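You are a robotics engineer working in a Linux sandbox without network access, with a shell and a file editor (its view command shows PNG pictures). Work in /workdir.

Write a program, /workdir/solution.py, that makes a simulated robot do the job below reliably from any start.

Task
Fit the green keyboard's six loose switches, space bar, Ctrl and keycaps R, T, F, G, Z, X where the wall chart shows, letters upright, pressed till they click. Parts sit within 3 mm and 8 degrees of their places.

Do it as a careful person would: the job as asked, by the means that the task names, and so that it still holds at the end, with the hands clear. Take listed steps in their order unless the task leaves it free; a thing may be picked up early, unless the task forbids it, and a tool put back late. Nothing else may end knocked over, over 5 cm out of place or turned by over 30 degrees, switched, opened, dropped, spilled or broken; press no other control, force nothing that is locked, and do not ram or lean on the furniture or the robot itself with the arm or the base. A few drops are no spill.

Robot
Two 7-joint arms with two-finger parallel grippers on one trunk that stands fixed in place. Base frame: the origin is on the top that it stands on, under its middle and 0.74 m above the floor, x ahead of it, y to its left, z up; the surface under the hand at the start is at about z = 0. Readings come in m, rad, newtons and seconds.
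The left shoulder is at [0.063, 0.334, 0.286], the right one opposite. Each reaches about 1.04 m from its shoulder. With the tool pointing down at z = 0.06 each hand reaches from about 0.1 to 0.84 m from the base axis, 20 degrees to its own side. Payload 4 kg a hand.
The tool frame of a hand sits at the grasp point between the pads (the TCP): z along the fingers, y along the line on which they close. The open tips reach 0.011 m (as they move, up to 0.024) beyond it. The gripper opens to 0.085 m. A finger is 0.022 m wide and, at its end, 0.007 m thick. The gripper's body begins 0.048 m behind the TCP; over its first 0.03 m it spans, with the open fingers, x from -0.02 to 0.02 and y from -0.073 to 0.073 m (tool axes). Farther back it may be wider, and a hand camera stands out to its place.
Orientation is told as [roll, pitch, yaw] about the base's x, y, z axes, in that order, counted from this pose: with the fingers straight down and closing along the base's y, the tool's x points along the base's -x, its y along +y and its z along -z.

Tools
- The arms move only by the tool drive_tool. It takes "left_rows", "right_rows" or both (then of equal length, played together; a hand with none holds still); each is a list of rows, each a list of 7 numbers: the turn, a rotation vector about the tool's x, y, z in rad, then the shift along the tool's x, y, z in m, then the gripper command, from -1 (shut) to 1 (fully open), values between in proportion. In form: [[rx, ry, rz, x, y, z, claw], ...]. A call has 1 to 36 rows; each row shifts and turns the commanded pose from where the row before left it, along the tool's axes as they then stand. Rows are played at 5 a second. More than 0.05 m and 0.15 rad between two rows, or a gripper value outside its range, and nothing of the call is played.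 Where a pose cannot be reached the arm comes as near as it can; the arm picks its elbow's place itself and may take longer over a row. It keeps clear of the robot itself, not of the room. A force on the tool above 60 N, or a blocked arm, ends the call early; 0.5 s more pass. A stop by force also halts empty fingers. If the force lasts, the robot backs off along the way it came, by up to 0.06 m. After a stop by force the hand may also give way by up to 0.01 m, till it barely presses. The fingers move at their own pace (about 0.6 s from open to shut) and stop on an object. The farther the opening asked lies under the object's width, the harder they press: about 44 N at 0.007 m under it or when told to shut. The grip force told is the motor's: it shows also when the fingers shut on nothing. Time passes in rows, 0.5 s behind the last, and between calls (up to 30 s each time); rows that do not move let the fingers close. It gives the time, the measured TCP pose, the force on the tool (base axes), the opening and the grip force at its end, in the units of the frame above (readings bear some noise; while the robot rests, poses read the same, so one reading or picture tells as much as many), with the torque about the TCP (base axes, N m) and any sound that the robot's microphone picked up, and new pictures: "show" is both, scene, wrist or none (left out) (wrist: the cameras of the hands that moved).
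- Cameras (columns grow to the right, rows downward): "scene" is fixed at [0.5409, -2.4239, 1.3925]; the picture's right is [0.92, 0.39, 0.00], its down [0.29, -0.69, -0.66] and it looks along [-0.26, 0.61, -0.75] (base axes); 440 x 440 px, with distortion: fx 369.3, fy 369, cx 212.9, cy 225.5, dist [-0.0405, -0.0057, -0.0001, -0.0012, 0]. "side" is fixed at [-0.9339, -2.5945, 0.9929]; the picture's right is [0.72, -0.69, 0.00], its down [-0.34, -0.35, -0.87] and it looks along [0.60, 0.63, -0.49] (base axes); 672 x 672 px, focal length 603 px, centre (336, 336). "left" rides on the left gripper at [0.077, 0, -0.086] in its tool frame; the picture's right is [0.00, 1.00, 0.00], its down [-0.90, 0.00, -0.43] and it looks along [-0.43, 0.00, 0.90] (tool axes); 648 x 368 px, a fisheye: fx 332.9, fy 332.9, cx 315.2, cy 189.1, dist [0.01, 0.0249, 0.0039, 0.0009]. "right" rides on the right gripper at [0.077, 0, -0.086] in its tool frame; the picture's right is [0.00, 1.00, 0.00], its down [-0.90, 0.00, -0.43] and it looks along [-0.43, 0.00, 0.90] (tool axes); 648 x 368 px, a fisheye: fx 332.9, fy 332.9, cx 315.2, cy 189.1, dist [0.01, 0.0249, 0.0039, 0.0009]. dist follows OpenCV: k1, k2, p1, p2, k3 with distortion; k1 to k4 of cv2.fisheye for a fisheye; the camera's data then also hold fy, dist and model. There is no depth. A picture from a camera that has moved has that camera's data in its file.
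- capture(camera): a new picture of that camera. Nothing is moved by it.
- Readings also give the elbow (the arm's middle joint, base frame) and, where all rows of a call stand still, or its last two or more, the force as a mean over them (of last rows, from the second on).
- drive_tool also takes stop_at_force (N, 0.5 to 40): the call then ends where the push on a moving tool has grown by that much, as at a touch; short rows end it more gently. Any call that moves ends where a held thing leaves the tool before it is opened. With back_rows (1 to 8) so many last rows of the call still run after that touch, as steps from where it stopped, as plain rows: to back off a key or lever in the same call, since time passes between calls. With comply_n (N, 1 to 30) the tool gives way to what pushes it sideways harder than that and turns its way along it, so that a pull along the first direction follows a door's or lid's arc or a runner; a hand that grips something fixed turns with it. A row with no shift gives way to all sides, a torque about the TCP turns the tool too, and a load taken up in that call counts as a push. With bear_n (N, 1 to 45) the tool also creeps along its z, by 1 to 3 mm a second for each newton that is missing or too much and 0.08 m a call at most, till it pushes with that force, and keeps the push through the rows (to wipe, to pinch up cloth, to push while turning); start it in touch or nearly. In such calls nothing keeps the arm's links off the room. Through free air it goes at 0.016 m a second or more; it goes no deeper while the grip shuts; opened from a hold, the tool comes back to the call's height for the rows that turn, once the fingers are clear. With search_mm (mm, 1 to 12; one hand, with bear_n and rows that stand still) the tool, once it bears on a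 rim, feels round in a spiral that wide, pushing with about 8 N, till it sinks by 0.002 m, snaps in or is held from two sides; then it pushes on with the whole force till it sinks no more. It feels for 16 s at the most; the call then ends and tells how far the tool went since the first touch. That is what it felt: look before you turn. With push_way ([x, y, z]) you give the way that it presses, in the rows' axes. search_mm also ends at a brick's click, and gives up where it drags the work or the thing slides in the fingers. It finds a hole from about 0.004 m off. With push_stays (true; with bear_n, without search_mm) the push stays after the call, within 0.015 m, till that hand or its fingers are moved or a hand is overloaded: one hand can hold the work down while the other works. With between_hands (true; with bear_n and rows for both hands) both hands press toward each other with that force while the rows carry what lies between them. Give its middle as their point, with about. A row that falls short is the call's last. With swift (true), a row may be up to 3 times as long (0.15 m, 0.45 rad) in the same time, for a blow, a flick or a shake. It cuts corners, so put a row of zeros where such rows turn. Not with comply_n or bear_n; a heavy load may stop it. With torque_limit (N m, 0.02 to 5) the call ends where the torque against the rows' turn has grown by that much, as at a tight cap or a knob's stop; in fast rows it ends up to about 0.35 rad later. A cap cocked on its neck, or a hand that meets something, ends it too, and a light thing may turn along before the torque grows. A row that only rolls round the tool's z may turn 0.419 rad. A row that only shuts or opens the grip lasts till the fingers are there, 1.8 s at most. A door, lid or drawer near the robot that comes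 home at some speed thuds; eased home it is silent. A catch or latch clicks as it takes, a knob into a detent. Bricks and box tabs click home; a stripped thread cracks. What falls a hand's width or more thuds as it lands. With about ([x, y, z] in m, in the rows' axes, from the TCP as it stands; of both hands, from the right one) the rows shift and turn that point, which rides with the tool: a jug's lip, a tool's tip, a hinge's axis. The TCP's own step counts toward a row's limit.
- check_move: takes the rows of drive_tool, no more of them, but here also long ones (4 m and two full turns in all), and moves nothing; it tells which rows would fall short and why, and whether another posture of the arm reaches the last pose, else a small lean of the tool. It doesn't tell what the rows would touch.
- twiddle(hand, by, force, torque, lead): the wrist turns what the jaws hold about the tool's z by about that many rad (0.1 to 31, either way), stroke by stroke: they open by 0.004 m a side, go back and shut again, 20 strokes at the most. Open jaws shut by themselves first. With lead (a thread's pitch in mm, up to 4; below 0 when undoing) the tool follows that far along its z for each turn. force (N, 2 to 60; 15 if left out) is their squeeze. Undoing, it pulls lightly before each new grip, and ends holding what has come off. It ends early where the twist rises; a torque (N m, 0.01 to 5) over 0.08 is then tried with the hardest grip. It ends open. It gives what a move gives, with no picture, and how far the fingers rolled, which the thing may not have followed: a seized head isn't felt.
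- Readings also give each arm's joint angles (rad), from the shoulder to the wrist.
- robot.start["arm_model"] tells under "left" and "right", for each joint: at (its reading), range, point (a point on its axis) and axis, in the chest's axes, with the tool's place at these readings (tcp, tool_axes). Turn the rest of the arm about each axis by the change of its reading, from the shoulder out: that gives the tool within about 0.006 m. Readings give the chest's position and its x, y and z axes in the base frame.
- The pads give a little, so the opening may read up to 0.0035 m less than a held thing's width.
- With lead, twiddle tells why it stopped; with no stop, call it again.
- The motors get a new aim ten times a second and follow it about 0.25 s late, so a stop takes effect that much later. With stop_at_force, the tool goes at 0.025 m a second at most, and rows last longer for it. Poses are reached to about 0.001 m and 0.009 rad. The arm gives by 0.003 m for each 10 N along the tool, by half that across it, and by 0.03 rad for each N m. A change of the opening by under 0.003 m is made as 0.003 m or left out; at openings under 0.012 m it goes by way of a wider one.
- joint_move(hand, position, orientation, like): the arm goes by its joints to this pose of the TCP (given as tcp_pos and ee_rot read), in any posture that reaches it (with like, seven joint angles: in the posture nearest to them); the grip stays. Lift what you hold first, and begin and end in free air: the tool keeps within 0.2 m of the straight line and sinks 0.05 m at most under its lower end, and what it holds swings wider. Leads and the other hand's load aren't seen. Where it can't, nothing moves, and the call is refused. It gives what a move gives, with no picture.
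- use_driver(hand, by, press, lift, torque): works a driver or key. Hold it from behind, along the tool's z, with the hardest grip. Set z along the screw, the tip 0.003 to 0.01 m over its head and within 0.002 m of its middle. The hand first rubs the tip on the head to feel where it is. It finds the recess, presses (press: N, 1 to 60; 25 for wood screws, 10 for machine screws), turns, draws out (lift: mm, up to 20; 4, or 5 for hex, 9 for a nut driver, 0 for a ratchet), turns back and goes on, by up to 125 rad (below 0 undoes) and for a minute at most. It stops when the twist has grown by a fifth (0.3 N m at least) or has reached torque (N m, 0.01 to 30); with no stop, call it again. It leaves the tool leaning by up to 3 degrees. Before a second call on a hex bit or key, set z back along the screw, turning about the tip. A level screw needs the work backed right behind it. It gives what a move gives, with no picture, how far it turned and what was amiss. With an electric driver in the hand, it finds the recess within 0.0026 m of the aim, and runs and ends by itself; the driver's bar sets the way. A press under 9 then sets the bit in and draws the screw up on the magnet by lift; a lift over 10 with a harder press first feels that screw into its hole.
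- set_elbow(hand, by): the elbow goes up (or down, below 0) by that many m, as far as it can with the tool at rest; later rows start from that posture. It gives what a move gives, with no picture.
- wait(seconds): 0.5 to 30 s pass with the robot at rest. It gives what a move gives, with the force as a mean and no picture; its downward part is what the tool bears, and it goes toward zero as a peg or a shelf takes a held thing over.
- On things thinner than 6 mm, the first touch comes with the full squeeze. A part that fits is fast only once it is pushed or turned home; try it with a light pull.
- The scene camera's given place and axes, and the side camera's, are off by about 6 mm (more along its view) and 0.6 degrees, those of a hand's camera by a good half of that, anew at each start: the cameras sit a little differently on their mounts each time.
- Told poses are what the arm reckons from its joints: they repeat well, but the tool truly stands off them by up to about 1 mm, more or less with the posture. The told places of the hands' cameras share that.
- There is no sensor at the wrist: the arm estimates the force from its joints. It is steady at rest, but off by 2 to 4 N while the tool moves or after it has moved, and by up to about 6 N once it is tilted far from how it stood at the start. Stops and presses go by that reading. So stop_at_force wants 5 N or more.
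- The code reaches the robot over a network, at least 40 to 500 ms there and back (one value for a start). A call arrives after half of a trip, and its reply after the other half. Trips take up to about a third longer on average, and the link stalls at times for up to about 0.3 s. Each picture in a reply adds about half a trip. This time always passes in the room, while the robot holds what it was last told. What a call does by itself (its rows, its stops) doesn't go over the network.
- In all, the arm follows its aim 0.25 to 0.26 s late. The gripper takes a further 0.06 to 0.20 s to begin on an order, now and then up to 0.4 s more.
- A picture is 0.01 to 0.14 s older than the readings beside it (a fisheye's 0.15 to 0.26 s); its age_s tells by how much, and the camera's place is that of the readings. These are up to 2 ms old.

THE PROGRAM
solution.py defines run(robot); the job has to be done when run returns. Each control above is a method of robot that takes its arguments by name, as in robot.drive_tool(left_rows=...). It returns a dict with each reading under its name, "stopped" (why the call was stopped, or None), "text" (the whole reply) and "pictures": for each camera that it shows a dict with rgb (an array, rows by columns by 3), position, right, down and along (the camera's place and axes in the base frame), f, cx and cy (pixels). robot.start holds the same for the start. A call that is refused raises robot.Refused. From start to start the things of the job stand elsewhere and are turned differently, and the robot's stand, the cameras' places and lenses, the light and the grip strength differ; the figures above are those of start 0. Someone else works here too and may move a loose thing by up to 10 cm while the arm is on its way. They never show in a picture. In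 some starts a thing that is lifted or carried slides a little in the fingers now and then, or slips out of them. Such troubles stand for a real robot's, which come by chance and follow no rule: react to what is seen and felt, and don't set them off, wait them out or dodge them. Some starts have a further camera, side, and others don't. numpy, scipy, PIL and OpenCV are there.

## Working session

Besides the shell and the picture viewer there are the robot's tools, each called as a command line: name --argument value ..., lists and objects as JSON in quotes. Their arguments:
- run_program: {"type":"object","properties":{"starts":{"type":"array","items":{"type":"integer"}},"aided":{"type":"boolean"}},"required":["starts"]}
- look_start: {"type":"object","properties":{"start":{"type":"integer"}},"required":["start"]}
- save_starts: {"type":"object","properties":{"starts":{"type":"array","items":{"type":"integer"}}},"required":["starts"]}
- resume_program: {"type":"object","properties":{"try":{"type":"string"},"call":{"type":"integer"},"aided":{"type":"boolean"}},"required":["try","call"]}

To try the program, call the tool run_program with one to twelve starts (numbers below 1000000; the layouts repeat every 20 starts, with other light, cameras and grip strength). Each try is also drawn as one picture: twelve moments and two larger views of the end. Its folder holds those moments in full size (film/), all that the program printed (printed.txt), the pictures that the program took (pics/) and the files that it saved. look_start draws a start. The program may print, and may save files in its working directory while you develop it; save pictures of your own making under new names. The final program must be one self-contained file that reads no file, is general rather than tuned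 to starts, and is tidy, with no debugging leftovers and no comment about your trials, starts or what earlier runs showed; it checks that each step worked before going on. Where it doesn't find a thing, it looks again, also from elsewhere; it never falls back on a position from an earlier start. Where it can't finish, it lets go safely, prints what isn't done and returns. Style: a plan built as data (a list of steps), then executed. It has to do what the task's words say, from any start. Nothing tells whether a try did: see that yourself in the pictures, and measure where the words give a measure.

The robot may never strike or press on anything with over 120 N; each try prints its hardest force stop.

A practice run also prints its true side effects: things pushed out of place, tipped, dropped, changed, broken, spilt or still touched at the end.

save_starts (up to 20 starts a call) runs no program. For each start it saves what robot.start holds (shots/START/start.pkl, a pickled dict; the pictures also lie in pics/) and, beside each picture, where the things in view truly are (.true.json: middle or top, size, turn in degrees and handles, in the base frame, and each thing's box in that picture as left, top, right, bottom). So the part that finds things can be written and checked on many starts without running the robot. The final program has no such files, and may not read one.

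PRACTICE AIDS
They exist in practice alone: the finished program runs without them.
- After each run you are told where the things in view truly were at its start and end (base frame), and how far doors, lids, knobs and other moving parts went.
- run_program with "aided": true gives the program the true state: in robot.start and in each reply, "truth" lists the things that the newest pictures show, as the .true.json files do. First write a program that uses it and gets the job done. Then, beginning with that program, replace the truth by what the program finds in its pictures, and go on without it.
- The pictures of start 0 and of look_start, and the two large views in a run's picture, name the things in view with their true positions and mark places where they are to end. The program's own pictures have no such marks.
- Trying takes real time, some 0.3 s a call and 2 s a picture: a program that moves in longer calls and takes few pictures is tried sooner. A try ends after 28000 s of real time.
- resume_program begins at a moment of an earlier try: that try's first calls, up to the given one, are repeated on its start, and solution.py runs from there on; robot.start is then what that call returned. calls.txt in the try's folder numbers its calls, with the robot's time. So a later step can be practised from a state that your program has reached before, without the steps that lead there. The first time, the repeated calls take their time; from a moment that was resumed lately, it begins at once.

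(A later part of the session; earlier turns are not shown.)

```bash
cd /workdir; cat src/a_core.py; cat src/b_keyboard.py
```

```text
"""Fit the loose switches and keycaps to the keyboard as the wall chart shows.

The right hand does the work and its camera does the measuring; the left hand is
parked.  Lengths are in metres and angles in radians, in the robot's base frame.
"""
from contextlib import suppress
from dataclasses import dataclass, field, replace
from itertools import cycle, product
from typing import Callable

import cv2
import numpy as np
from scipy import ndimage
from scipy.optimize import least_squares
from scipy.spatial import KDTree
from scipy.spatial.transform import Rotation

MM = 0.001
UP = np.array([0.0, 0.0, 1.0])
DOWN = np.diag([-1.0, 1.0, -1.0])
TIP = 24 * MM                                # fingertips beyond the TCP, jaws nearly shut
WRIST = 0.334                                # from the wrist to the fingertips
SHOULDER = np.array([0.063, -0.334, 0.286])  # the right one
REACH = (0.258, 0.715)                       # of the wrist from the shoulder, with the elbow free of its stops
OPEN_PLACE = np.array([0.42, -0.18, 0.1])    # where the right hand can turn every way
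SAFE_HEIGHT = 50 * MM                        # of the fingertips; whatever they hold clears the keycaps
CAMERA_MOUNT = np.array([0.077, 0.0, -0.086])
CAMERA_AXES = Rotation.from_rotvec([0, -0.4445, 0]).as_matrix() @ np.array(
    [[0.0, -1.0, 0.0], [1.0, 0.0, 0.0], [0.0, 0.0, 1.0]])


class Trouble(Exception):
    """A step did not work out."""


class Impasse(Trouble):
    """A step cannot work out as things stand; it may once other parts are out of the way."""


def spin(yaw):
    c, s = np.cos(yaw), np.sin(yaw)
    return np.array([[c, -s, 0.0], [s, c, 0.0], [0.0, 0.0, 1.0]])


def attitude(yaw=0.0, pitch=0.0, roll=0.0):
    """Tool axes for an orientation as the robot tells it."""
    return Rotation.from_euler("xyz", [roll, pitch, yaw]).as_matrix() @ DOWN


def full_turn(turn):
    """[yaw, lean, roll] of a turn that may be given as a yaw alone."""
    return np.array([turn, 0.0, 0.0] if np.isscalar(turn) else turn, float)


def wrap(angle, period=2 * np.pi):
    return (angle + period / 2) % period - period / 2


def at_height(point, z):
    return np.array([point[0], point[1], z])


def apart(a, b):
    """Distance of two points as seen from above."""
    return float(np.hypot(a[0] - b[0], a[1] - b[1]))


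def bearing(point):
    """Direction of a point from the right shoulder."""
    return float(np.arctan2(*(point - SHOULDER)[1::-1]))


def wrist_allows(point, yaw):
    """Whether the right wrist has that yaw in its range at a point."""
    return -5.7 < yaw - bearing(point) < -0.3


def stretch(tip, turn=0.0):
    """How far the right wrist is from its shoulder in a pose."""
    return np.linalg.norm(tip - WRIST * attitude(*full_turn(turn))[:, 2] - SHOULDER)


def within_reach(tip, turn):
    """Whether the right arm can stretch, fold and twist for a pose, with its camera clear of the left arm's foot."""
    axes = attitude(*full_turn(turn))
    return (REACH[0] < stretch(tip, turn) < REACH[1] and wrist_allows(tip - WRIST * axes[:, 2], full_turn(turn)[0])
            and apart(tip + axes @ CAMERA_MOUNT, SHOULDER * [1, -1, 1]) > 0.085)


# ---------------------------------------------------------------- pictures

class View:
    """A picture of a hand's fisheye camera, with the camera's pose."""

    GRIPPER = np.array([[262, 208], [364, 208], [398, 262], [470, 300], [535, 368],
                        [90, 368], [155, 300], [228, 262]], np.int32)

    def __init__(self, picture, mount_error=np.zeros(6)):
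        self.picture = picture
        self.rgb = picture["rgb"].astype(np.float32)
        axes = np.column_stack([picture["right"], picture["down"], picture["along"]])
        self.told_axes = Rotation.from_matrix(axes).as_matrix()
        self.told_place = np.array(picture["position"])
        self.tool_axes = self.told_axes @ CAMERA_AXES.T
        self.tcp = self.told_place - self.tool_axes @ CAMERA_MOUNT
        self.tip = self.tcp + TIP * self.tool_axes[:, 2]
        self.yaw = np.arctan2(-self.tool_axes[0, 1], self.tool_axes[1, 1])
        self.free = np.zeros(self.rgb.shape[:2], np.uint8)
        self.free[3:-3, 3:-3] = 1
        cv2.fillPoly(self.free, [self.GRIPPER], 0)
        self.correct(mount_error)

    def correct(self, mount_error):
        self.axes = self.told_axes @ Rotation.from_rotvec(mount_error[3:]).as_matrix()
        self.place = self.told_place + self.told_axes @ mount_error[:3]
        return self

    def project(self, points):
        pic, k = self.picture, self.picture["dist"]
        local = (points - self.place) @ self.axes
        radius = np.hypot(local[..., 0], local[..., 1]) + 1e-12
        angle = np.arctan2(radius, local[..., 2])
        a2 = angle * angle
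        scale = angle * (1 + a2 * (k[0] + a2 * (k[1] + a2 * (k[2] + a2 * k[3])))) / radius
        return np.stack([pic["f"] * local[..., 0] * scale + pic["cx"],
                         pic["fy"] * local[..., 1] * scale + pic["cy"]], -1)

    def on_level(self, point, z):
        """The point at height z that is seen in line with the given one."""
        ray = point - self.place
        return self.place + ray * (z - self.place[2]) / ray[..., 2:]

    def sample(self, points):
        """Colours at a 2-D array of points."""
        pixels = self.project(points).astype(np.float32)
        return np.maximum(cv2.remap(self.rgb, pixels, None, cv2.INTER_CUBIC), 0)

    def shows(self, points):
        """Which points lie in the picture and clear of the gripper."""
        pixels = np.rint(self.project(points)).astype(int)
        rows, columns = self.free.shape
        return self.free[np.clip(pixels[..., 1], 0, rows - 1),
                         np.clip(pixels[..., 0], 0, columns - 1)] > 0


def patch(centre, yaw, half_width, half_height, step):
    """Grid of points on a level plane; the yaw's direction is up in it."""
    across, along = (np.arange(-round(h / step), round(h / step) + 1) * step
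                     for h in (half_width, half_height))
    axes = spin(yaw)
    return centre - across[None, :, None] * axes[:, 1] - along[:, None, None] * axes[:, 0]


# ---------------------------------------------------------------- motion

class Arm:
    """Moves one hand's fingertips to absolute poses: a point and [yaw, lean, roll]."""

    def __init__(self, robot, side):
        self.robot, self.side = robot, side
        self.mount_error = np.zeros(6)
        self.claw, self.turn = 1.0, np.zeros(3)
        self.heard = ""
        self.reply = robot.start
        self.offset, self.looks = np.zeros(3), 0      # from the told TCP to the camera's idea of it
        self.resync()

    def read(self, name):
        return np.array(self.reply[f"{self.side}_{name}"])

    @property
    def axes(self):
        return attitude(*self.read("ee_rot")[::-1])

    @property
    def tip(self):
        """Where the fingertips are, in the frame of the camera's told poses."""
        return self.read("tcp_pos") + self.offset + TIP * self.axes[:, 2]

    @property
    def opening(self):
        return float(self.read("opening"))

    def resync(self):
        """Take the measured pose as the commanded one."""
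        self.aim, self.trim = self.tip, np.zeros(3)
        self.turn = self.turn + wrap(self.read("ee_rot")[::-1] - self.turn)

    def row(self, start, end):
        before, after = attitude(*start[3:]), attitude(*end[3:])
        turn = Rotation.from_matrix(before.T @ after).as_rotvec()
        shift = before.T @ (end[:3] - start[:3] - TIP * (after - before)[:, 2])
        return [*map(float, turn), *map(float, shift), self.claw]

    def rows(self, tip, turn=None, step=0.04):
        """Rows that take the fingertips along a straight line; a turn may be a yaw alone."""
        start = np.array([*self.aim, *self.turn])
        self.aim, self.turn = tip + self.trim, self.turn if turn is None else full_turn(turn)
        way = np.array([*self.aim, *self.turn]) - start
        count = int(np.ceil(max(np.linalg.norm(way[:3]) / step, np.linalg.norm(way[3:]) / 0.13, 1e-6)))
        return [self.row(start + way * k / count, start + way * (k + 1) / count) for k in range(count)]

    def call(self, control, **arguments):
        try:
            self.reply = control(**arguments)
        except self.robot.Refused as refusal:
            self.resync()
            raise Trouble(f"a move was refused: {refusal}") from None
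        self.heard += " ".join(line for line in self.reply["text"].splitlines() if line.startswith("heard"))
        trace(self)  # dbg
        if self.reply["stopped"] or "out of reach" in self.reply["text"]:
            self.resync()
            raise Trouble(f"the {self.side} arm stopped: {self.reply['stopped'] or 'a pose is out of its reach'}")

    def play(self, rows, rest=1, **options):
        rows = rows + [[0.0] * 6 + [self.claw]] * rest
        for first in range(0, len(rows), 36):
            self.call(self.robot.drive_tool, **{self.side + "_rows": rows[first:first + 36]},
                      **(options if first + 36 >= len(rows) else {}))

    def move(self, tip, turn=None, step=0.04, rest=1):
        self.play(self.rows(tip, turn, step), rest)

    def set_jaws(self, width):
        """Ask for an opening; the next rows carry the order."""
        self.claw = float(np.clip(width / 0.0425 - 1, -1, 1))

    def jaws(self, width, rest=3):
        self.set_jaws(width)
        self.play([], rest)

    def settle(self, tip, turn=None, tolerance=0.25 * MM, tries=4):
        """Move to a point in free air and take out what the joints' friction leaves."""
        self.move(tip, turn, step=0.01)
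        for _ in range(tries):
            error = tip - self.tip
            if np.linalg.norm(error) < tolerance:
                break
            self.trim = np.clip(self.trim + 0.7 * error, -1.5 * MM, 1.5 * MM)
            self.move(tip)

    def lower_to(self, tip):
        """Creep down to a point without overshooting it; tells whether it is reached."""
        self.move(tip + 0.6 * MM * UP, step=1.5 * MM)
        for _ in range(5):
            short = self.tip[2] - tip[2]
            if short < 0.15 * MM:
                break
            self.move(self.aim - self.trim - min(short, 0.5 * MM) * UP)
        return self.tip[2] < tip[2] + 0.7 * MM

    def feel_down(self, lowest):
        """From rest in free air, go down in small steps until the fingertips stop following."""
        lag = self.tip[2] - self.aim[2]
        for _ in range(20):
            if self.tip[2] < lowest + 0.4 * MM:
                break
            self.move(self.aim - self.trim - min(self.tip[2] - lowest, 1.8 * MM) * UP)
            if self.tip[2] - self.aim[2] > lag + 1.6 * MM:
                return self.move(at_height(self.aim - self.trim, self.tip[2] - lag - self.trim[2] + 0.3 * MM))

    def squeeze(self):
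        """Shut the jaws in small steps until they hold something; tells whether that is as thick as a part."""
        for width in np.arange(self.opening - 3.5 * MM, 5 * MM, -3.5 * MM):
            with suppress(Trouble):          # a stem that gives way stops the call
                self.jaws(width, 2)
                if self.grips():
                    self.jaws(self.opening - 3 * MM, 2)
            if self.grips():
                break
        return self.grips() and self.opening > 8 * MM

    def grips(self):
        """Whether the jaws are kept open by something between them."""
        return self.read("grip_force") > 8 and self.opening > (self.claw + 1) * 0.0425 + 0.8 * MM

    def travel(self, tip, turn, height=SAFE_HEIGHT):
        """Rows that go up, across at a safe height and down; round about, if the straight way is out of reach."""
        self.trim = np.zeros(3)
        rows = self.rows(at_height(self.aim, height), step=0.015) if self.aim[2] < height - MM else []
        over, turn = at_height(tip, max(height, tip[2])), full_turn(turn)
        way = np.linspace([*self.aim, *self.turn], [*over, *turn], 12)
        reached = [within_reach(pose[:3], pose[3:]) for pose in way]
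        if reached[0] and reached[-1] and not all(reached):
            note('  detour', mm(self.aim), mm(over), self.turn.round(2), turn.round(2))  # dbg
            rows += self.rows(at_height(self.aim, max(self.aim[2], SAFE_HEIGHT)), step=0.015)
            for step in (self.turn, self.turn[0], turn[0], turn):
                rows += self.rows(OPEN_PLACE, step, 0.03)
            rows += self.rows(at_height(over, max(over[2], SAFE_HEIGHT)), step=0.03)
        rows += self.rows(over, turn, 0.03)
        return rows + (self.rows(tip, step=0.015) if tip[2] < height else [])

    def look(self, rows=()):
        """Play rows that end in free air, and take a picture."""
        self.play(list(rows), 2, show="wrist")
        view = View(self.reply["pictures"][self.side], self.mount_error)
        self.looks += 1
        change = (view.tcp - self.read("tcp_pos") - self.offset) / self.looks
        self.offset, self.aim = self.offset + change, self.aim + change
        twist = wrap(self.read("ee_rot")[::-1] - self.turn)
        if np.linalg.norm(twist) > 0.012:
            note('off turn', twist.round(3))  # dbg
            self.turn = self.turn + 0.6 * twist
        if np.linalg.norm(self.aim - self.tip) > 2 * MM:
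            self.aim, self.trim = self.tip, np.zeros(3)
        return view

    def keep_elbow_up(self):
        if self.read("elbow")[2] < 0.43 and stretch(self.tip) < 0.66:
            note('elbow', self.read("elbow"))  # dbg
            self.move(at_height(self.aim, max(self.aim[2], SAFE_HEIGHT + 0.02)), step=0.015)
            self.call(self.robot.set_elbow, hand=self.side, by=0.15)
            note('elbow', self.read("elbow"), mm(self.aim - self.tip))  # dbg


# ---------------------------------------------------------------- picture tools

def brightness(rgb):
    return np.log(rgb[..., 0] + 0.5 * rgb[..., 1] + 12)


def redness(rgb):
    return np.log(rgb[..., 0] + 10) - np.log(rgb[..., 1] + 10)


def contrast(values, seen, size, limit):
    """Values less their surroundings within `size` pixels; zero where unseen."""
    seen = seen.astype(np.float32)
    level = cv2.GaussianBlur(values * seen, (0, 0), size) / (cv2.GaussianBlur(seen, (0, 0), size) + 1e-6)
    return np.clip(values - level, -limit, limit) * seen


def mosaic(views, points, slant=1.3):
    """Colours at the points, each from the nearest view that sees it steeply enough."""
    rgb = np.zeros(points.shape, np.float32)
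    best = np.full(points.shape[:-1], slant)
    for view in views:
        rays = points - view.place
        steep = np.hypot(rays[..., 0], rays[..., 1]) / -rays[..., 2]
        better = (steep < best) & view.shows(points)
        rgb[better], best[better] = view.sample(points)[better], steep[better]
    return rgb, best < slant


def find_edges(view, points, normals, reach, feature):
    """Along each normal: the offset at which the feature rises most, and how steeply."""
    step, pad = 0.1 * MM, 8
    offsets = np.arange(-round(reach / step) - pad, round(reach / step) + pad + 1) * step
    line = points[:, None] + offsets[None, :, None] * normals[:, None]
    sideways = np.cross(normals, UP)[:, None] * 0.5 * MM
    profile = sum(feature(view.sample(line + k * sideways)) for k in (-1, 0, 1)) / 3
    rise = ndimage.gaussian_filter1d(profile, 3, axis=1, order=1)[:, pad - 1:1 - pad]
    peak, each = rise[:, 1:-1].argmax(1) + 1, np.arange(len(points))
    before, top, after = (rise[each, peak + k] for k in (-1, 0, 1))
    fraction = np.clip(0.5 * (before - after) / np.minimum(before - 2 * top + after, -1e-9), -1, 1)
    is_peak = (top >= before) & (top >= after) & (top > 0)
    return offsets[pad - 1:][peak] + step * fraction, np.where(is_peak, top, 0)


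def outline(half_length, half_width, per_side):
    """Points along the sides of a rectangle, and the outward normals there."""
    points, normals = [], []
    for normal in np.array([[1.0, 0, 0], [-1, 0, 0], [0, 1, 0], [0, -1, 0]]):
        out, span = (half_length, half_width) if normal[0] else (half_width, half_length)
        for s in np.linspace(-1, 1, per_side) * (span - 2.5 * MM):
            points.append(normal * out + s * np.cross(normal, UP))
            normals.append(normal)
    return np.array(points), np.array(normals)


def rigid_step(arms, normals, offsets, scale):
    """Small shift, turn and growth that move points by the offsets along their normals."""
    design = np.column_stack([normals[:, :2], np.cross(arms, normals)[:, 2], np.ones(len(arms))])
    prior = np.diag([0.01, 0.01, 1e-4, 0.5])
    fit = least_squares(lambda x: np.concatenate([design @ x - offsets, prior @ x]), np.zeros(4),
                        loss="cauchy", f_scale=scale, x_scale=[MM, MM, 0.02, MM])
    return fit.x, fit.fun[:len(arms)]


# ---------------------------------------------------------------- the keyboard

PITCH = 19.05 * MM
LAYOUT = ("Esc 1 2 3 4 5 6 7 8 9 0 - = Back:2 Home",
          "Tab:1.5 Q W E R T Y U I O P [ ] \\:1.5 PgUp",
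          "Caps:1.75 A S D F G H J K L ; ' Enter:2.25 PgDn",
          "Shift:2.25 Z X C V B N M , . / RShift:1.75 Up End",
          "Ctrl:1.25 Sys:1.25 Alt:1.25 Space:6.25 RAlt Fn RCtrl Left Down Right")


def key_places():
    """Each key's middle in the keyboard's frame: x away from the typist, y to the left."""
    places = {}
    for row, text in enumerate(LAYOUT):
        left = 8.0
        for name, _, width in (word.partition(":") for word in text.split()):
            width = float(width or 1)
            places[name] = np.array([2 - row, left - width / 2, 0]) * PITCH
            left -= width
    return places


KEYS = key_places()
SOCKET_HALF = 6.64 * MM
HOUSING_HALF = 6.45 * MM
RIM_INNER = np.array([2, 7.5]) * PITCH + 10.3 * MM
RIM_OUTER = RIM_INNER + 5.9 * MM
# Heights: of the plate over the table, and of the rest over the plate.
PLATE, RIM, HOUSING, STEM, CAP_TOP = 13.9 * MM, 5.9 * MM, 5.6 * MM, 9.2 * MM, 19.0 * MM


class Keyboard:
    """Where the keyboard is and what is fitted to it."""

    def __init__(self):
        self.centre, self.yaw = np.array([0.0, 0.0, PLATE]), 0.0
        self.sockets = {name for name, place in KEYS.items() if place[1] < -1.7 * PITCH}
        self.caps = set("QWEASD")

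    def to_base(self, points):
        return points @ spin(self.yaw).T + self.centre

    def to_own(self, points):
        return (points - self.centre) @ spin(self.yaw)

    def key(self, name, height=0.0):
        return self.to_base(KEYS[name] + height * UP)

    def covers(self, point, margin=0.0):
        return bool(np.all(np.abs(self.to_own(point)[:2]) < RIM_OUTER + margin))

    def bare_stems(self):
        return sorted(set(KEYS) - self.sockets - self.caps)

    def patterns(self, step):
        """Expected look at three heights: (height, feature, its limit, pattern)."""
        grid = patch(np.zeros(3), 0, RIM_OUTER[1] + 5 * MM, RIM_OUTER[0] + 5 * MM, step)[..., :2]

        def squares(names, half):
            return sum(np.all(np.abs(grid - KEYS[n][:2]) < half, -1) for n in names) * np.float32(1)

        rim = np.all(np.abs(grid) < RIM_OUTER, -1) & np.any(np.abs(grid) > RIM_INNER, -1)
        layers = ((0.0, brightness, 0.5, -squares(self.sockets, SOCKET_HALF)),
                  (RIM, brightness, 0.5, 0.7 * squares(set(KEYS) - self.sockets, HOUSING_HALF) - rim),
                  (STEM - MM, redness, 0.3, 3 * squares(self.bare_stems(), 2.2 * MM)))
        whole = np.ones(grid.shape[:2])
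        return [(height, feature, limit, contrast(pattern.astype(np.float32), whole, 6 * MM / step, 9))
                for height, feature, limit, pattern in layers]

    def match(self, views, middle, reach, yaws, step=1.25 * MM):
        """Best fit of the pattern around a point: (contrast, centre, yaw)."""
        layers = self.patterns(step)
        size = reach + float(np.hypot(*RIM_OUTER)) + 10 * MM
        images = []
        for height, feature, limit, _ in layers:
            rgb, seen = mosaic(views, patch(at_height(middle, self.centre[2] + height), 0, size, size, step))
            images.append(contrast(feature(rgb), seen, 6 * MM / step, limit))
        rows, columns = layers[0][3].shape
        spare, half = round(reach / step), len(seen) // 2
        best = (-np.inf,)
        for yaw in yaws:
            warp = cv2.getRotationMatrix2D((half, half), -np.degrees(yaw), 1)
            warp[:, 2] += np.array([columns // 2, rows // 2]) + spare - half
            turned = [cv2.warpAffine(image, warp, (columns + 2 * spare, rows + 2 * spare))
                      for image in images + [seen.astype(np.float32)]]
            score = sum(cv2.matchTemplate(image, layer[3], cv2.TM_CCORR)
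                        for image, layer in zip(turned, layers))
            _, top, _, (column, row) = cv2.minMaxLoc(score)
            if top > best[0]:
                shown = turned[-1][row:row + rows, column:column + columns]
                energy = sum((layer[3] ** 2 * shown).sum() for layer in layers)
                shift = spin(yaw) @ [(spare - row) * step, (spare - column) * step, 0]
                best = (top, top / (energy + 300), at_height(middle, self.centre[2]) + shift, yaw)
        return best[1:]

    def socket_edges(self, view, reach):
        """Rims of the empty sockets in a view: own points, own normals, offsets found."""
        ring, outward = outline(SOCKET_HALF, SOCKET_HALF, 3)
        points = np.concatenate([KEYS[name] + ring for name in sorted(self.sockets)])
        normals = np.tile(outward, (len(self.sockets), 1))
        placed = self.to_base(points)
        offsets, rise = find_edges(view, placed, normals @ spin(self.yaw).T, reach,
                                   lambda rgb: np.sqrt(rgb[..., 0] + 5))
        rays = placed - view.place
        good = view.shows(placed) & (rise > 0.04) & (np.hypot(*rays[:, :2].T) < -1.2 * rays[:, 2])
        return points[good], normals[good], offsets[good]

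    def stem_offsets(self, view, reach):
        """Red stems in a view, in the same form as socket_edges."""
        points, normals, offsets = [], [], []
        for name in self.bare_stems():
            middle = self.key(name, STEM - 1.5 * MM)
            grid = patch(middle, self.yaw, reach + 3 * MM, reach + 3 * MM, 0.3 * MM)
            if apart(middle, view.place) > view.place[2] - middle[2] or not view.shows(grid).all():
                continue
            red = redness(view.sample(grid))
            red = cv2.GaussianBlur(red - np.median(red), (0, 0), 1.5)
            if red.max() > 0.3:
                weight = np.maximum(red - 0.4 * red.max(), 0)
                found = (grid * weight[..., None]).sum((0, 1)) / weight.sum()
                points += [KEYS[name]] * 2
                normals += [[1.0, 0, 0], [0, 1.0, 0]]
                offsets += list(self.to_own(found)[:2] - KEYS[name][:2])
        return np.reshape(points, (-1, 3)), np.reshape(normals, (-1, 3)), np.array(offsets)

    def refine(self, view, marks, reaches=(4 * MM, 2 * MM, 1.2 * MM)):
        """Fit the pose to socket_edges or stem_offsets, if enough of them agree; tells whether they do."""
        before, agree = (self.centre, self.yaw), False
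        for reach in reaches:
            points, normals, offsets = marks(view, reach)
            agree = len(points) >= 12
            if not agree:
                break
            (dx, dy, turn, _), misfit = rigid_step(points, normals, offsets, reach / 6)
            self.centre, self.yaw = self.to_base(np.array([dx, dy, 0])), self.yaw + turn
            agree = np.mean(np.abs(misfit) < 0.6 * MM) > 0.6
        if not agree:
            self.centre, self.yaw = before
        return agree


def calibrate(views, keyboard, mount_error):
    """Find how the camera sits on its mount from views of the sockets, whose height is known.

    Also sets the keyboard's pose.
    """
    def measure(view, reach):
        points, normals, offsets = keyboard.socket_edges(view, reach)
        found = keyboard.to_base(points + offsets[:, None] * normals)
        pixels = view.project(found)
        along = view.project(found + np.cross(normals, UP) @ spin(keyboard.yaw).T * 1e-4) - pixels
        return points, pixels, along[:, ::-1] * [1, -1] / np.linalg.norm(along, axis=1)[:, None]

    def misfit(x):
        keyboard.centre, keyboard.yaw = at_height(x[6:8], keyboard.centre[2]), x[8]
        return np.concatenate([((view.correct(x[:6]).project(keyboard.to_base(points)) - pixels) * across).sum(1)
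                               for view, (points, pixels, across) in zip(views, marks)])

    x = np.array([*mount_error, *keyboard.centre[:2], keyboard.yaw])
    marks = []
    for view in views:
        _, keyboard.centre, keyboard.yaw = keyboard.match([view], x[6:8], 20 * MM, x[8] + np.arange(-2, 3) * 0.02)
        keyboard.refine(view, keyboard.socket_edges)
        marks.append(measure(view, 1.5 * MM))
    for _ in range(3):
        x = least_squares(misfit, x, loss="cauchy", f_scale=0.5, x_scale=MM).x
        left = misfit(x)
        marks = [measure(view, 1.0 * MM) for view in views]
    if len(left) < 60 * len(views) or np.median(np.abs(left)) > 0.5:
        raise Trouble("the camera's views of the sockets do not agree")
    return x[:6]
```

```bash
cd /workdir; cat src/c_parts.py src/d_chart.py
```

```text
# ---------------------------------------------------------------- loose parts

def arc(x, y, rx, ry, start, end):
    angles = np.radians(np.linspace(start, end, 16))
    return list(zip(x + rx * np.cos(angles), y + ry * np.sin(angles)))


# Strokes of the legends in mm from the middle of a keycap's top: to the right, upward.
LEGENDS = {
    "R": [[(-2.3, -2.1), (-2.3, 4.1), *arc(0.6, 2.55, 1.6, 1.55, 90, -90), (-2.3, 1.0)],
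          [(0.3, 1.0), (2.3, -2.1)]],
    "T": [[(-2.9, 4.4), (2.7, 4.4)], [(-0.1, 4.4), (-0.1, -2.3)]],
    "F": [[(-2.0, -2.2), (-2.0, 4.3), (2.3, 4.3)], [(-2.0, 0.9), (2.1, 0.9)]],
    "G": [[*arc(-0.4, 1.1, 2.55, 2.75, 40, 310), (1.9, -0.7), (1.9, 0.75), (0.1, 0.75)]],
    "Z": [[(-2.6, 4.3), (2.1, 4.3), (-2.7, -2.0), (2.3, -2.0)]],
    "X": [[(-2.3, 4.4), (2.3, -2.0)], [(2.1, 4.4), (-2.5, -2.0)]],
    "Ctrl": [arc(-3.5, 0.1, 1.9, 2.2, 40, 320), [(0.0, 2.0), (0.0, -2.1), (0.9, -2.1)],
             [(-0.7, 1.0), (0.9, 1.0)], [(2.2, -2.2), (2.2, 1.0), (3.6, 1.0)], [(5.0, 2.7), (5.0, -2.2)]],
}
LETTERS = "RTFGZX"
COLOURS = ("red", "brown")
SWITCH_COUNT = 6
TRAY_FLOOR = 4 * MM
LETTER_SCORE = 0.82


@dataclass(frozen=True)
class Shape:
    """A part's body: half sizes (away from the typist, along the row) at its top and its foot."""
    top: tuple
    foot: tuple
    depth: float                             # from top to foot
    height: float                            # from top to what it stands on
    grip: tuple = ()                         # least and most that the fingers reach down its side


SWITCH = Shape((HOUSING_HALF, HOUSING_HALF), (HOUSING_HALF, HOUSING_HALF), 4.2 * MM, 10.8 * MM, (2.6 * MM, 2.9 * MM))
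KEYCAP = Shape((6.4 * MM, 6.4 * MM), (8.15 * MM, 8.15 * MM), 9.6 * MM, 9.6 * MM, (3.2 * MM, 4.2 * MM))
SHAPES = {**dict.fromkeys(COLOURS, SWITCH), **dict.fromkeys(LETTERS, KEYCAP),
          "Ctrl": replace(KEYCAP, top=(6.4 * MM, 8.8 * MM), foot=(8.15 * MM, 10.55 * MM), grip=(3 * MM, 6 * MM)),
          "Space": replace(KEYCAP, top=(6.4 * MM, 56.4 * MM), foot=(8.15 * MM, 58.15 * MM), grip=(3 * MM, 6 * MM)),
          "tray": Shape((39.2 * MM, 57 * MM), (36.2 * MM, 54 * MM), 18 * MM, 18 * MM)}


@dataclass
class Part:
    """A part as seen: the middle of its top, and the way that its legend's top points."""
    kind: str
    top: np.ndarray
    yaw: float
    score: float = 1.0


def is_sure(part):
    return part.score >= {"Ctrl": 0.66, "Space": 0.5, "red": 0.5, "brown": 0.5}.get(part.kind, LETTER_SCORE)


def blueness(rgb):
    return np.log(rgb[..., 2] + 6) - np.log(rgb[..., 0] + 6)


def greenness(rgb):
    return -redness(rgb)


def paleness(rgb):
    return np.sqrt(0.5 * rgb[..., 1] + rgb[..., 2] + 4)


def unit_rows(rows):
    rows = rows - rows.mean(-1, keepdims=True)
    return rows / (np.linalg.norm(rows, axis=-1, keepdims=True) + 1e-9)


class Face:
    """The pattern on a part's top, to be matched at any place and turn."""

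    STEP = 0.4 * MM
    YAWS = np.radians(np.arange(-180, 180, 6))

    def __init__(self, kind):
        size = 201                           # the drawing has ten pixels to the mm
        drawing = np.zeros((size, size), np.float32)
        if kind in LEGENDS:
            for stroke in LEGENDS[kind]:
                cv2.polylines(drawing, [np.int32(np.rint(np.array(stroke) * [10, -10])) + 100], False, 1, 11)
            drawing *= 1 if kind == "Ctrl" else -1
            self.radius = 6.8 * MM if kind == "Ctrl" else 6 * MM
        else:
            drawing[36:165, 36:165] = 1
            cv2.circle(drawing, (100, 100), 20, 0.4, -1)
            self.radius = 9 * MM
        drawing = cv2.GaussianBlur(drawing, (0, 0), 4)
        grid = patch(np.zeros(3), 0, self.radius, self.radius, self.STEP)
        self.disc = np.linalg.norm(grid, axis=-1) <= self.radius
        self.points = grid[self.disc]

        def look(yaw):
            own = self.points @ spin(yaw)
            return ndimage.map_coordinates(drawing, 100 - own[:, :2].T / (0.1 * MM), order=1)

        self.upright = unit_rows(look(0))
        self.turned = unit_rows(np.array([look(yaw) for yaw in self.YAWS])).astype(np.float32)

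    def search(self, view, point, reach, around=0.0, within=np.pi):
        """Best match near a point: (score, middle, yaw)."""
        grid = patch(point, 0, self.radius + reach, self.radius + reach, self.STEP)
        windows = np.lib.stride_tricks.sliding_window_view(paleness(view.sample(grid)), self.disc.shape)
        allowed = np.abs(wrap(self.YAWS - around)) <= within
        scores = unit_rows(windows[:, :, self.disc]) @ self.turned[allowed].T
        row, column, turn = np.unravel_index(scores.argmax(), scores.shape)
        half = len(self.disc) // 2
        return float(scores.max()), grid[row + half, column + half], self.YAWS[allowed][turn]

    def polish(self, view, point, yaw):
        def misfit(x):
            points = point + [x[0] * MM, x[1] * MM, 0] + self.points @ spin(yaw + 0.2 * x[2]).T
            return unit_rows(paleness(view.sample(points[None]))[0].astype(float)) - self.upright

        def slopes(x):
            return np.column_stack([(misfit(x + d) - misfit(x - d)) / 0.3 for d in 0.15 * np.eye(3)])

        fit = least_squares(misfit, np.zeros(3), slopes, bounds=(-1, 1), max_nfev=8)
        return 1 - fit.cost, point + [fit.x[0] * MM, fit.x[1] * MM, 0], yaw + 0.2 * fit.x[2]


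FACES = {kind: Face(kind) for kind in (*LEGENDS, "switch")}


def stem_tint(view, top):
    """How much redder the mark on a pale top is than the top, and how much darker in red."""
    around = np.median(view.sample(patch(top, 0, 5 * MM, 5 * MM, 0.5 * MM)), axis=(0, 1))
    mark = view.sample(patch(top + 2.5 * MM * UP, 0, 2.4 * MM, 2.4 * MM, 0.3 * MM)).reshape(-1, 3)
    change = np.log(mark + 4) - np.log(around + 4)
    tint = change[:, 0] - change[:, 1]
    reddest = tint >= np.percentile(tint, 80)
    return float(tint[reddest].mean()), float(-change[reddest, 0].mean())


def identify(view, point, faces, reach=3 * MM, around=0.0, within=np.pi):
    """The part whose top matches best near a point."""
    found = {face: FACES[face].search(view, point, reach, around, within) for face in faces}
    kind = max(found, key=lambda face: found[face][0])
    score, top, yaw = FACES[kind].polish(view, *found[kind][1:])
    if kind == "switch":
        tint, darkening = stem_tint(view, top)
        kind = "red" if tint - darkening > 0.35 else "brown"
        score *= tint > 0.25 and -0.4 < darkening / tint < 2.6
    return Part(kind, top, float(yaw), float(score))


def fit_outline(view, part, feature, reaches, sides=(0, 1, 2, 3)):
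    """Fit a part's pose to its silhouette; its score becomes the share of edge that agrees."""
    shape = SHAPES[part.kind]
    upper, outward = outline(*shape.top, 9)
    lower = outline(*shape.foot, 9)[0] - shape.depth * UP
    chosen = np.isin(np.arange(len(upper)) // 9, sides)
    top, yaw, score = part.top, part.yaw, 0.0
    for reach in reaches:
        eye = (view.place - top) @ spin(yaw)
        out = [((ring - eye) * outward).sum(1) / (eye[2] - ring[:, 2]) for ring in (upper, lower)]
        ring = np.where((out[0] > out[1])[:, None], upper, lower)
        points, normals = ring @ spin(yaw).T + top, outward @ spin(yaw).T
        offsets, rise = find_edges(view, points, -normals, reach, feature)
        good = chosen & (rise > 0.15 * rise[chosen].max())
        good &= view.shows(points) | (part.kind != "tray")
        if good.sum() < 6:
            return Part(part.kind, top, yaw, 0.0)
        (dx, dy, turn, _), misfit = rigid_step(ring[good], outward[good], -offsets[good], 0.2 * MM)
        top, yaw = top + spin(yaw) @ [dx, dy, 0], yaw + turn
        score = np.sum(np.abs(misfit) < 0.6 * MM) / chosen.sum()
    return Part(part.kind, top, yaw, float(score))


def table_patch(view, z, step):
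    """What a view shows of a level plane around it: points, colours, where seen."""
    height = view.place[2] - z
    middle = at_height(view.place + 0.4 * height * view.axes[:, 2], z)
    points = patch(middle, 0, 1.1 * height, 1.1 * height, step)
    return (points, *mosaic([view], points, 1.2))


def table_tints(views):
    """The table's colour, as the medians of blueness and greenness."""
    rgb = np.concatenate([view.rgb[view.free > 0] for view in views])
    return float(np.median(blueness(rgb))), float(np.median(greenness(rgb)))


def is_table(rgb, tints):
    return (blueness(rgb) < tints[0] + 0.2) & (np.abs(greenness(rgb) - tints[1]) < 0.25)


def outlines(mask, points):
    """The least rectangle around each blob of a mask: middle, yaw (across it), width and length."""
    for contour in cv2.findContours(mask, cv2.RETR_EXTERNAL, cv2.CHAIN_APPROX_NONE)[0]:
        middle, size, angle = cv2.minAreaRect(np.float32(points[contour[:, 0, 1], contour[:, 0, 0], :2] / MM))
        yaw = np.radians(angle) + (np.pi / 2 if size[0] > size[1] else 0)
        yield np.multiply(middle, MM), yaw, min(size) * MM, max(size) * MM


def spot_small_parts(view, z, wanted, tints):
    """Switches and letter keycaps (pale tops with a dark mark) at the wanted points of a plane."""
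    step = 0.7 * MM
    points, rgb, seen = table_patch(view, z, step)
    light = np.log(0.5 * rgb[..., 1] + rgb[..., 2] + 10)
    ring = np.hypot(*np.mgrid[-8:9, -8:9]) * step
    ring = ((ring > 4.2 * MM) & (ring < 5.6 * MM)).astype(np.float32)
    ring /= ring.sum()
    mark = cv2.filter2D(light, -1, ring) - cv2.GaussianBlur(light, (0, 0), 2 * MM / step)
    pale = cv2.filter2D(blueness(rgb), -1, ring) - tints[0]
    inside = cv2.erode(seen.astype(np.uint8), np.ones((17, 17), np.uint8)) > 0
    peaks = inside & (mark == ndimage.maximum_filter(mark, 11)) & (mark > 0.17) & (pale > 0.2) & (pale < 0.9)
    parts = []
    for point in filter(wanted, points[peaks]):
        part = identify(view, point, LETTERS, 2.4 * MM)
        if part.score < LETTER_SCORE:
            part = identify(view, point, ["switch"])
        if is_sure(part):
            parts.append(part)
    return parts


def spot_green_parts(view, z, keyboard, tints):
    """The space bar and the Ctrl keycap, by their colour and size."""
    step = 0.7 * MM
    points, rgb, seen = table_patch(view, z - 3 * MM, step)
    green = cv2.GaussianBlur(greenness(rgb), (0, 0), 1.5) > tints[1] + 0.3
    green &= seen & np.any(np.abs(keyboard.to_own(points)[..., :2]) > RIM_OUTER + 4 * MM, -1)
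    green = cv2.morphologyEx(green.astype(np.uint8), cv2.MORPH_CLOSE, np.ones((5, 5), np.uint8))
    green = cv2.morphologyEx(green, cv2.MORPH_OPEN, np.ones((5, 5), np.uint8))
    parts = []
    for middle, yaw, width, length in outlines(green, points):
        top = at_height(middle, z)
        if 11 < width / MM < 28 and 104 < length / MM < 130:
            parts.append(fit_outline(view, Part("Space", top, yaw), greenness, (4 * MM, 2 * MM, 1.5 * MM)))
        elif 11 < width / MM < 28 and 16 < length / MM < 32:
            parts.append(identify(view, top, ["Ctrl"], 8 * MM))
    return [part for part in parts if is_sure(part)]


def find_tray(view, point):
    """The tray that a point lies in, by its rim against the table; None if there is none."""
    step, shape = 1.0 * MM, SHAPES["tray"]
    half = np.array(shape.top)
    beyond = (np.abs(patch(np.zeros(3), 0, half[1] + 4 * MM, half[0] + 4 * MM, step)[..., :2]) - half).max(-1)
    ring = np.float32(np.where(np.abs(beyond) < 3.5 * MM, -np.sign(beyond.round(6)), 0))
    best = (-np.inf,)
    for yaw in np.radians(np.arange(-90, 90, 3)):
        points = patch(at_height(point, shape.height), yaw, 2 * half[1], 2 * half[0], step)
        rgb, seen = mosaic([view], points)
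        image = contrast(blueness(rgb), seen, 5, 0.12)
        _, score, _, (column, row) = cv2.minMaxLoc(cv2.matchTemplate(image, ring, cv2.TM_CCORR))
        if score > best[0]:
            best = (score, points[row + len(ring) // 2, column + ring.shape[1] // 2], yaw)
    tray = fit_outline(view, Part("tray", *best[1:]), blueness, (2.5 * MM, 1.5 * MM))
    rim, outward = (values @ spin(tray.yaw).T for values in outline(*half, 15))
    inside, outside = (tray.top + rim + side * 2.5 * MM * outward for side in (-1, 1))
    seen = view.shows(inside) & view.shows(outside)
    inside, outside = (blueness(view.sample(points[None]))[0][seen] for points in (inside, outside))
    return tray if seen.mean() > 0.5 and np.mean(inside > outside + 0.08) > 0.96 - 0.22 * seen.mean() else None


def bare_spots(views, points, radius, tints):
    """Those points of a level grid that have nothing but the table within a radius."""
    rgb, seen = mosaic(views, points)
    bare = seen & is_table(cv2.GaussianBlur(rgb, (0, 0), 1), tints)
    room = cv2.distanceTransform(np.pad(np.uint8(bare), 1), cv2.DIST_L2, 5)[1:-1, 1:-1]
    return points[room * apart(points[0, 0], points[0, 1]) > radius]


def lump_on_table(view, point, tints):
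    """The thing on the bare table that is nearest to a point: its outline, and the way to a pale side if it has one."""
    points = patch(at_height(point, 6 * MM), 0, 65 * MM, 65 * MM, 0.5 * MM)
    rgb, seen = mosaic([view], points)
    rgb = cv2.GaussianBlur(rgb, (0, 0), 1.5)
    dark = brightness(rgb) < np.median(brightness(rgb[seen])) - 0.8
    odd = seen & (~is_table(rgb, tints) | dark & (blueness(rgb) > tints[0]))
    odd = cv2.morphologyEx(np.uint8(odd), cv2.MORPH_CLOSE, np.ones((7, 7), np.uint8))
    odd = cv2.morphologyEx(odd, cv2.MORPH_OPEN, np.ones((5, 5), np.uint8))
    lumps = [lump for lump in outlines(odd, points) if lump[2] > 7 * MM and apart(lump[0], point) < 0.04]
    if not lumps:
        raise Trouble("the part is not on the table where it was put")
    middle, yaw, width, length = min(lumps, key=lambda lump: apart(lump[0], point))
    inside = (odd > 0) & (np.linalg.norm(points[..., :2] - middle, axis=-1) < length)
    pale = paleness(rgb[inside])
    way = (pale - pale.mean()) @ points[inside]
    pale_side = np.arctan2(way[1], way[0]) if np.mean(pale > 1.35 * np.median(pale)) > 0.22 else None
    return at_height(middle, 6 * MM), yaw, length - width, pale_side


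def shows_bevel(view, part):
    """Whether a keycap's face has its sloping sides around it; the underside bears the legend too, but is flat."""
    ring, outward = outline(*SHAPES[part.kind].top, 5)
    inner, outer = (brightness(view.sample(((ring + out * outward) @ spin(part.yaw).T + part.top).reshape(4, 5, 3)))
                    for out in (-0.9 * MM, 0.7 * MM))
    return np.abs((outer - inner).mean(1)).max() > 0.14


# ---------------------------------------------------------------- the wall chart

SWATCHES = {"red": (-3.17, 7.5), "brown": (-4.1, 7.5)}      # the legend, in key widths


def read_chart(view, sockets):
    """The colour of switch for each socket that the chart marks, or None if it is not made out."""
    step = 1.5 * MM
    up, left = np.mgrid[0.25:-0.25:-step, 0.45:-0.45:-step]
    wall = view.place + np.stack([np.full_like(up, 0.45), left, up], -1)
    rgb, seen = cv2.GaussianBlur(view.sample(wall), (0, 0), 0.6), view.shows(wall)
    green = seen & (redness(rgb) < np.median(redness(rgb[seen])) - 0.35)
    for contour in cv2.findContours(np.uint8(green), cv2.RETR_EXTERNAL, cv2.CHAIN_APPROX_NONE)[0]:
        middle, size, angle = cv2.minAreaRect(contour)
        if min(size) > 6 and 5 < max(size) / min(size) < 9:
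            marks = chart_marks(rgb * seen[..., None], middle, max(size) / 6, wrap(angle, 90), sockets)
            if marks:
                return marks
    return None


def chart_marks(rgb, space_bar, rough_unit, degrees, sockets):
    """The sockets drawn in a colour of the legend, given the space bar's place in the drawing."""
    def square(place, unit, half):
        spread = np.mgrid[-half:half:11j, -half:half:11j].reshape(2, -1).T
        own = (np.asarray(place)[:2] - KEYS["Space"][:2] / PITCH + spread)[:, ::-1] * -unit
        pixels = np.float32(own @ spin(np.radians(degrees))[:2, :2].T + space_bar)
        return cv2.remap(rgb, pixels[None], None, cv2.INTER_LINEAR)[0]

    def tints(place, unit, half):
        """Redness and blueness over a key, against the paper around it."""
        key, around = square(place, unit, half), square(place, unit, 1.0)
        paper = np.median(around[np.argsort(around[:, 2])[-40:]], axis=0)
        return np.column_stack([hue(key) - hue(paper) for hue in (redness, blueness)])

    def strengths(unit):
        places = [KEYS[name] / PITCH for name in (*LETTERS, "Ctrl")] + list(SWATCHES.values())
        return [np.linalg.norm(tints(place, unit, 0.45), axis=1).mean() for place in places]

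    def colour(place, half):
        """How strong the colour is, and its hue as an angle."""
        values = tints(place, unit, half)
        red, blue = np.median(values[np.argsort(values[:, 0])[-40:]], axis=0)
        return red, np.arctan2(red, -blue)

    unit = max(rough_unit * np.linspace(0.93, 1.07, 29), key=lambda unit: sum(strengths(unit)))
    legend = {name: colour(place, 0.25)[1] for name, place in SWATCHES.items()}
    found = {name: colour(KEYS[name] / PITCH, 0.35) for name in sockets}
    ranked = sorted(found, key=found.get, reverse=True)
    if min(strengths(unit)) < 0.25 or found[ranked[SWITCH_COUNT - 1]][0] < found[ranked[SWITCH_COUNT]][0] + 0.06:
        return None
    return {name: min(legend, key=lambda kind: abs(legend[kind] - found[name][1]))
            for name in KEYS if name in ranked[:SWITCH_COUNT]}
```

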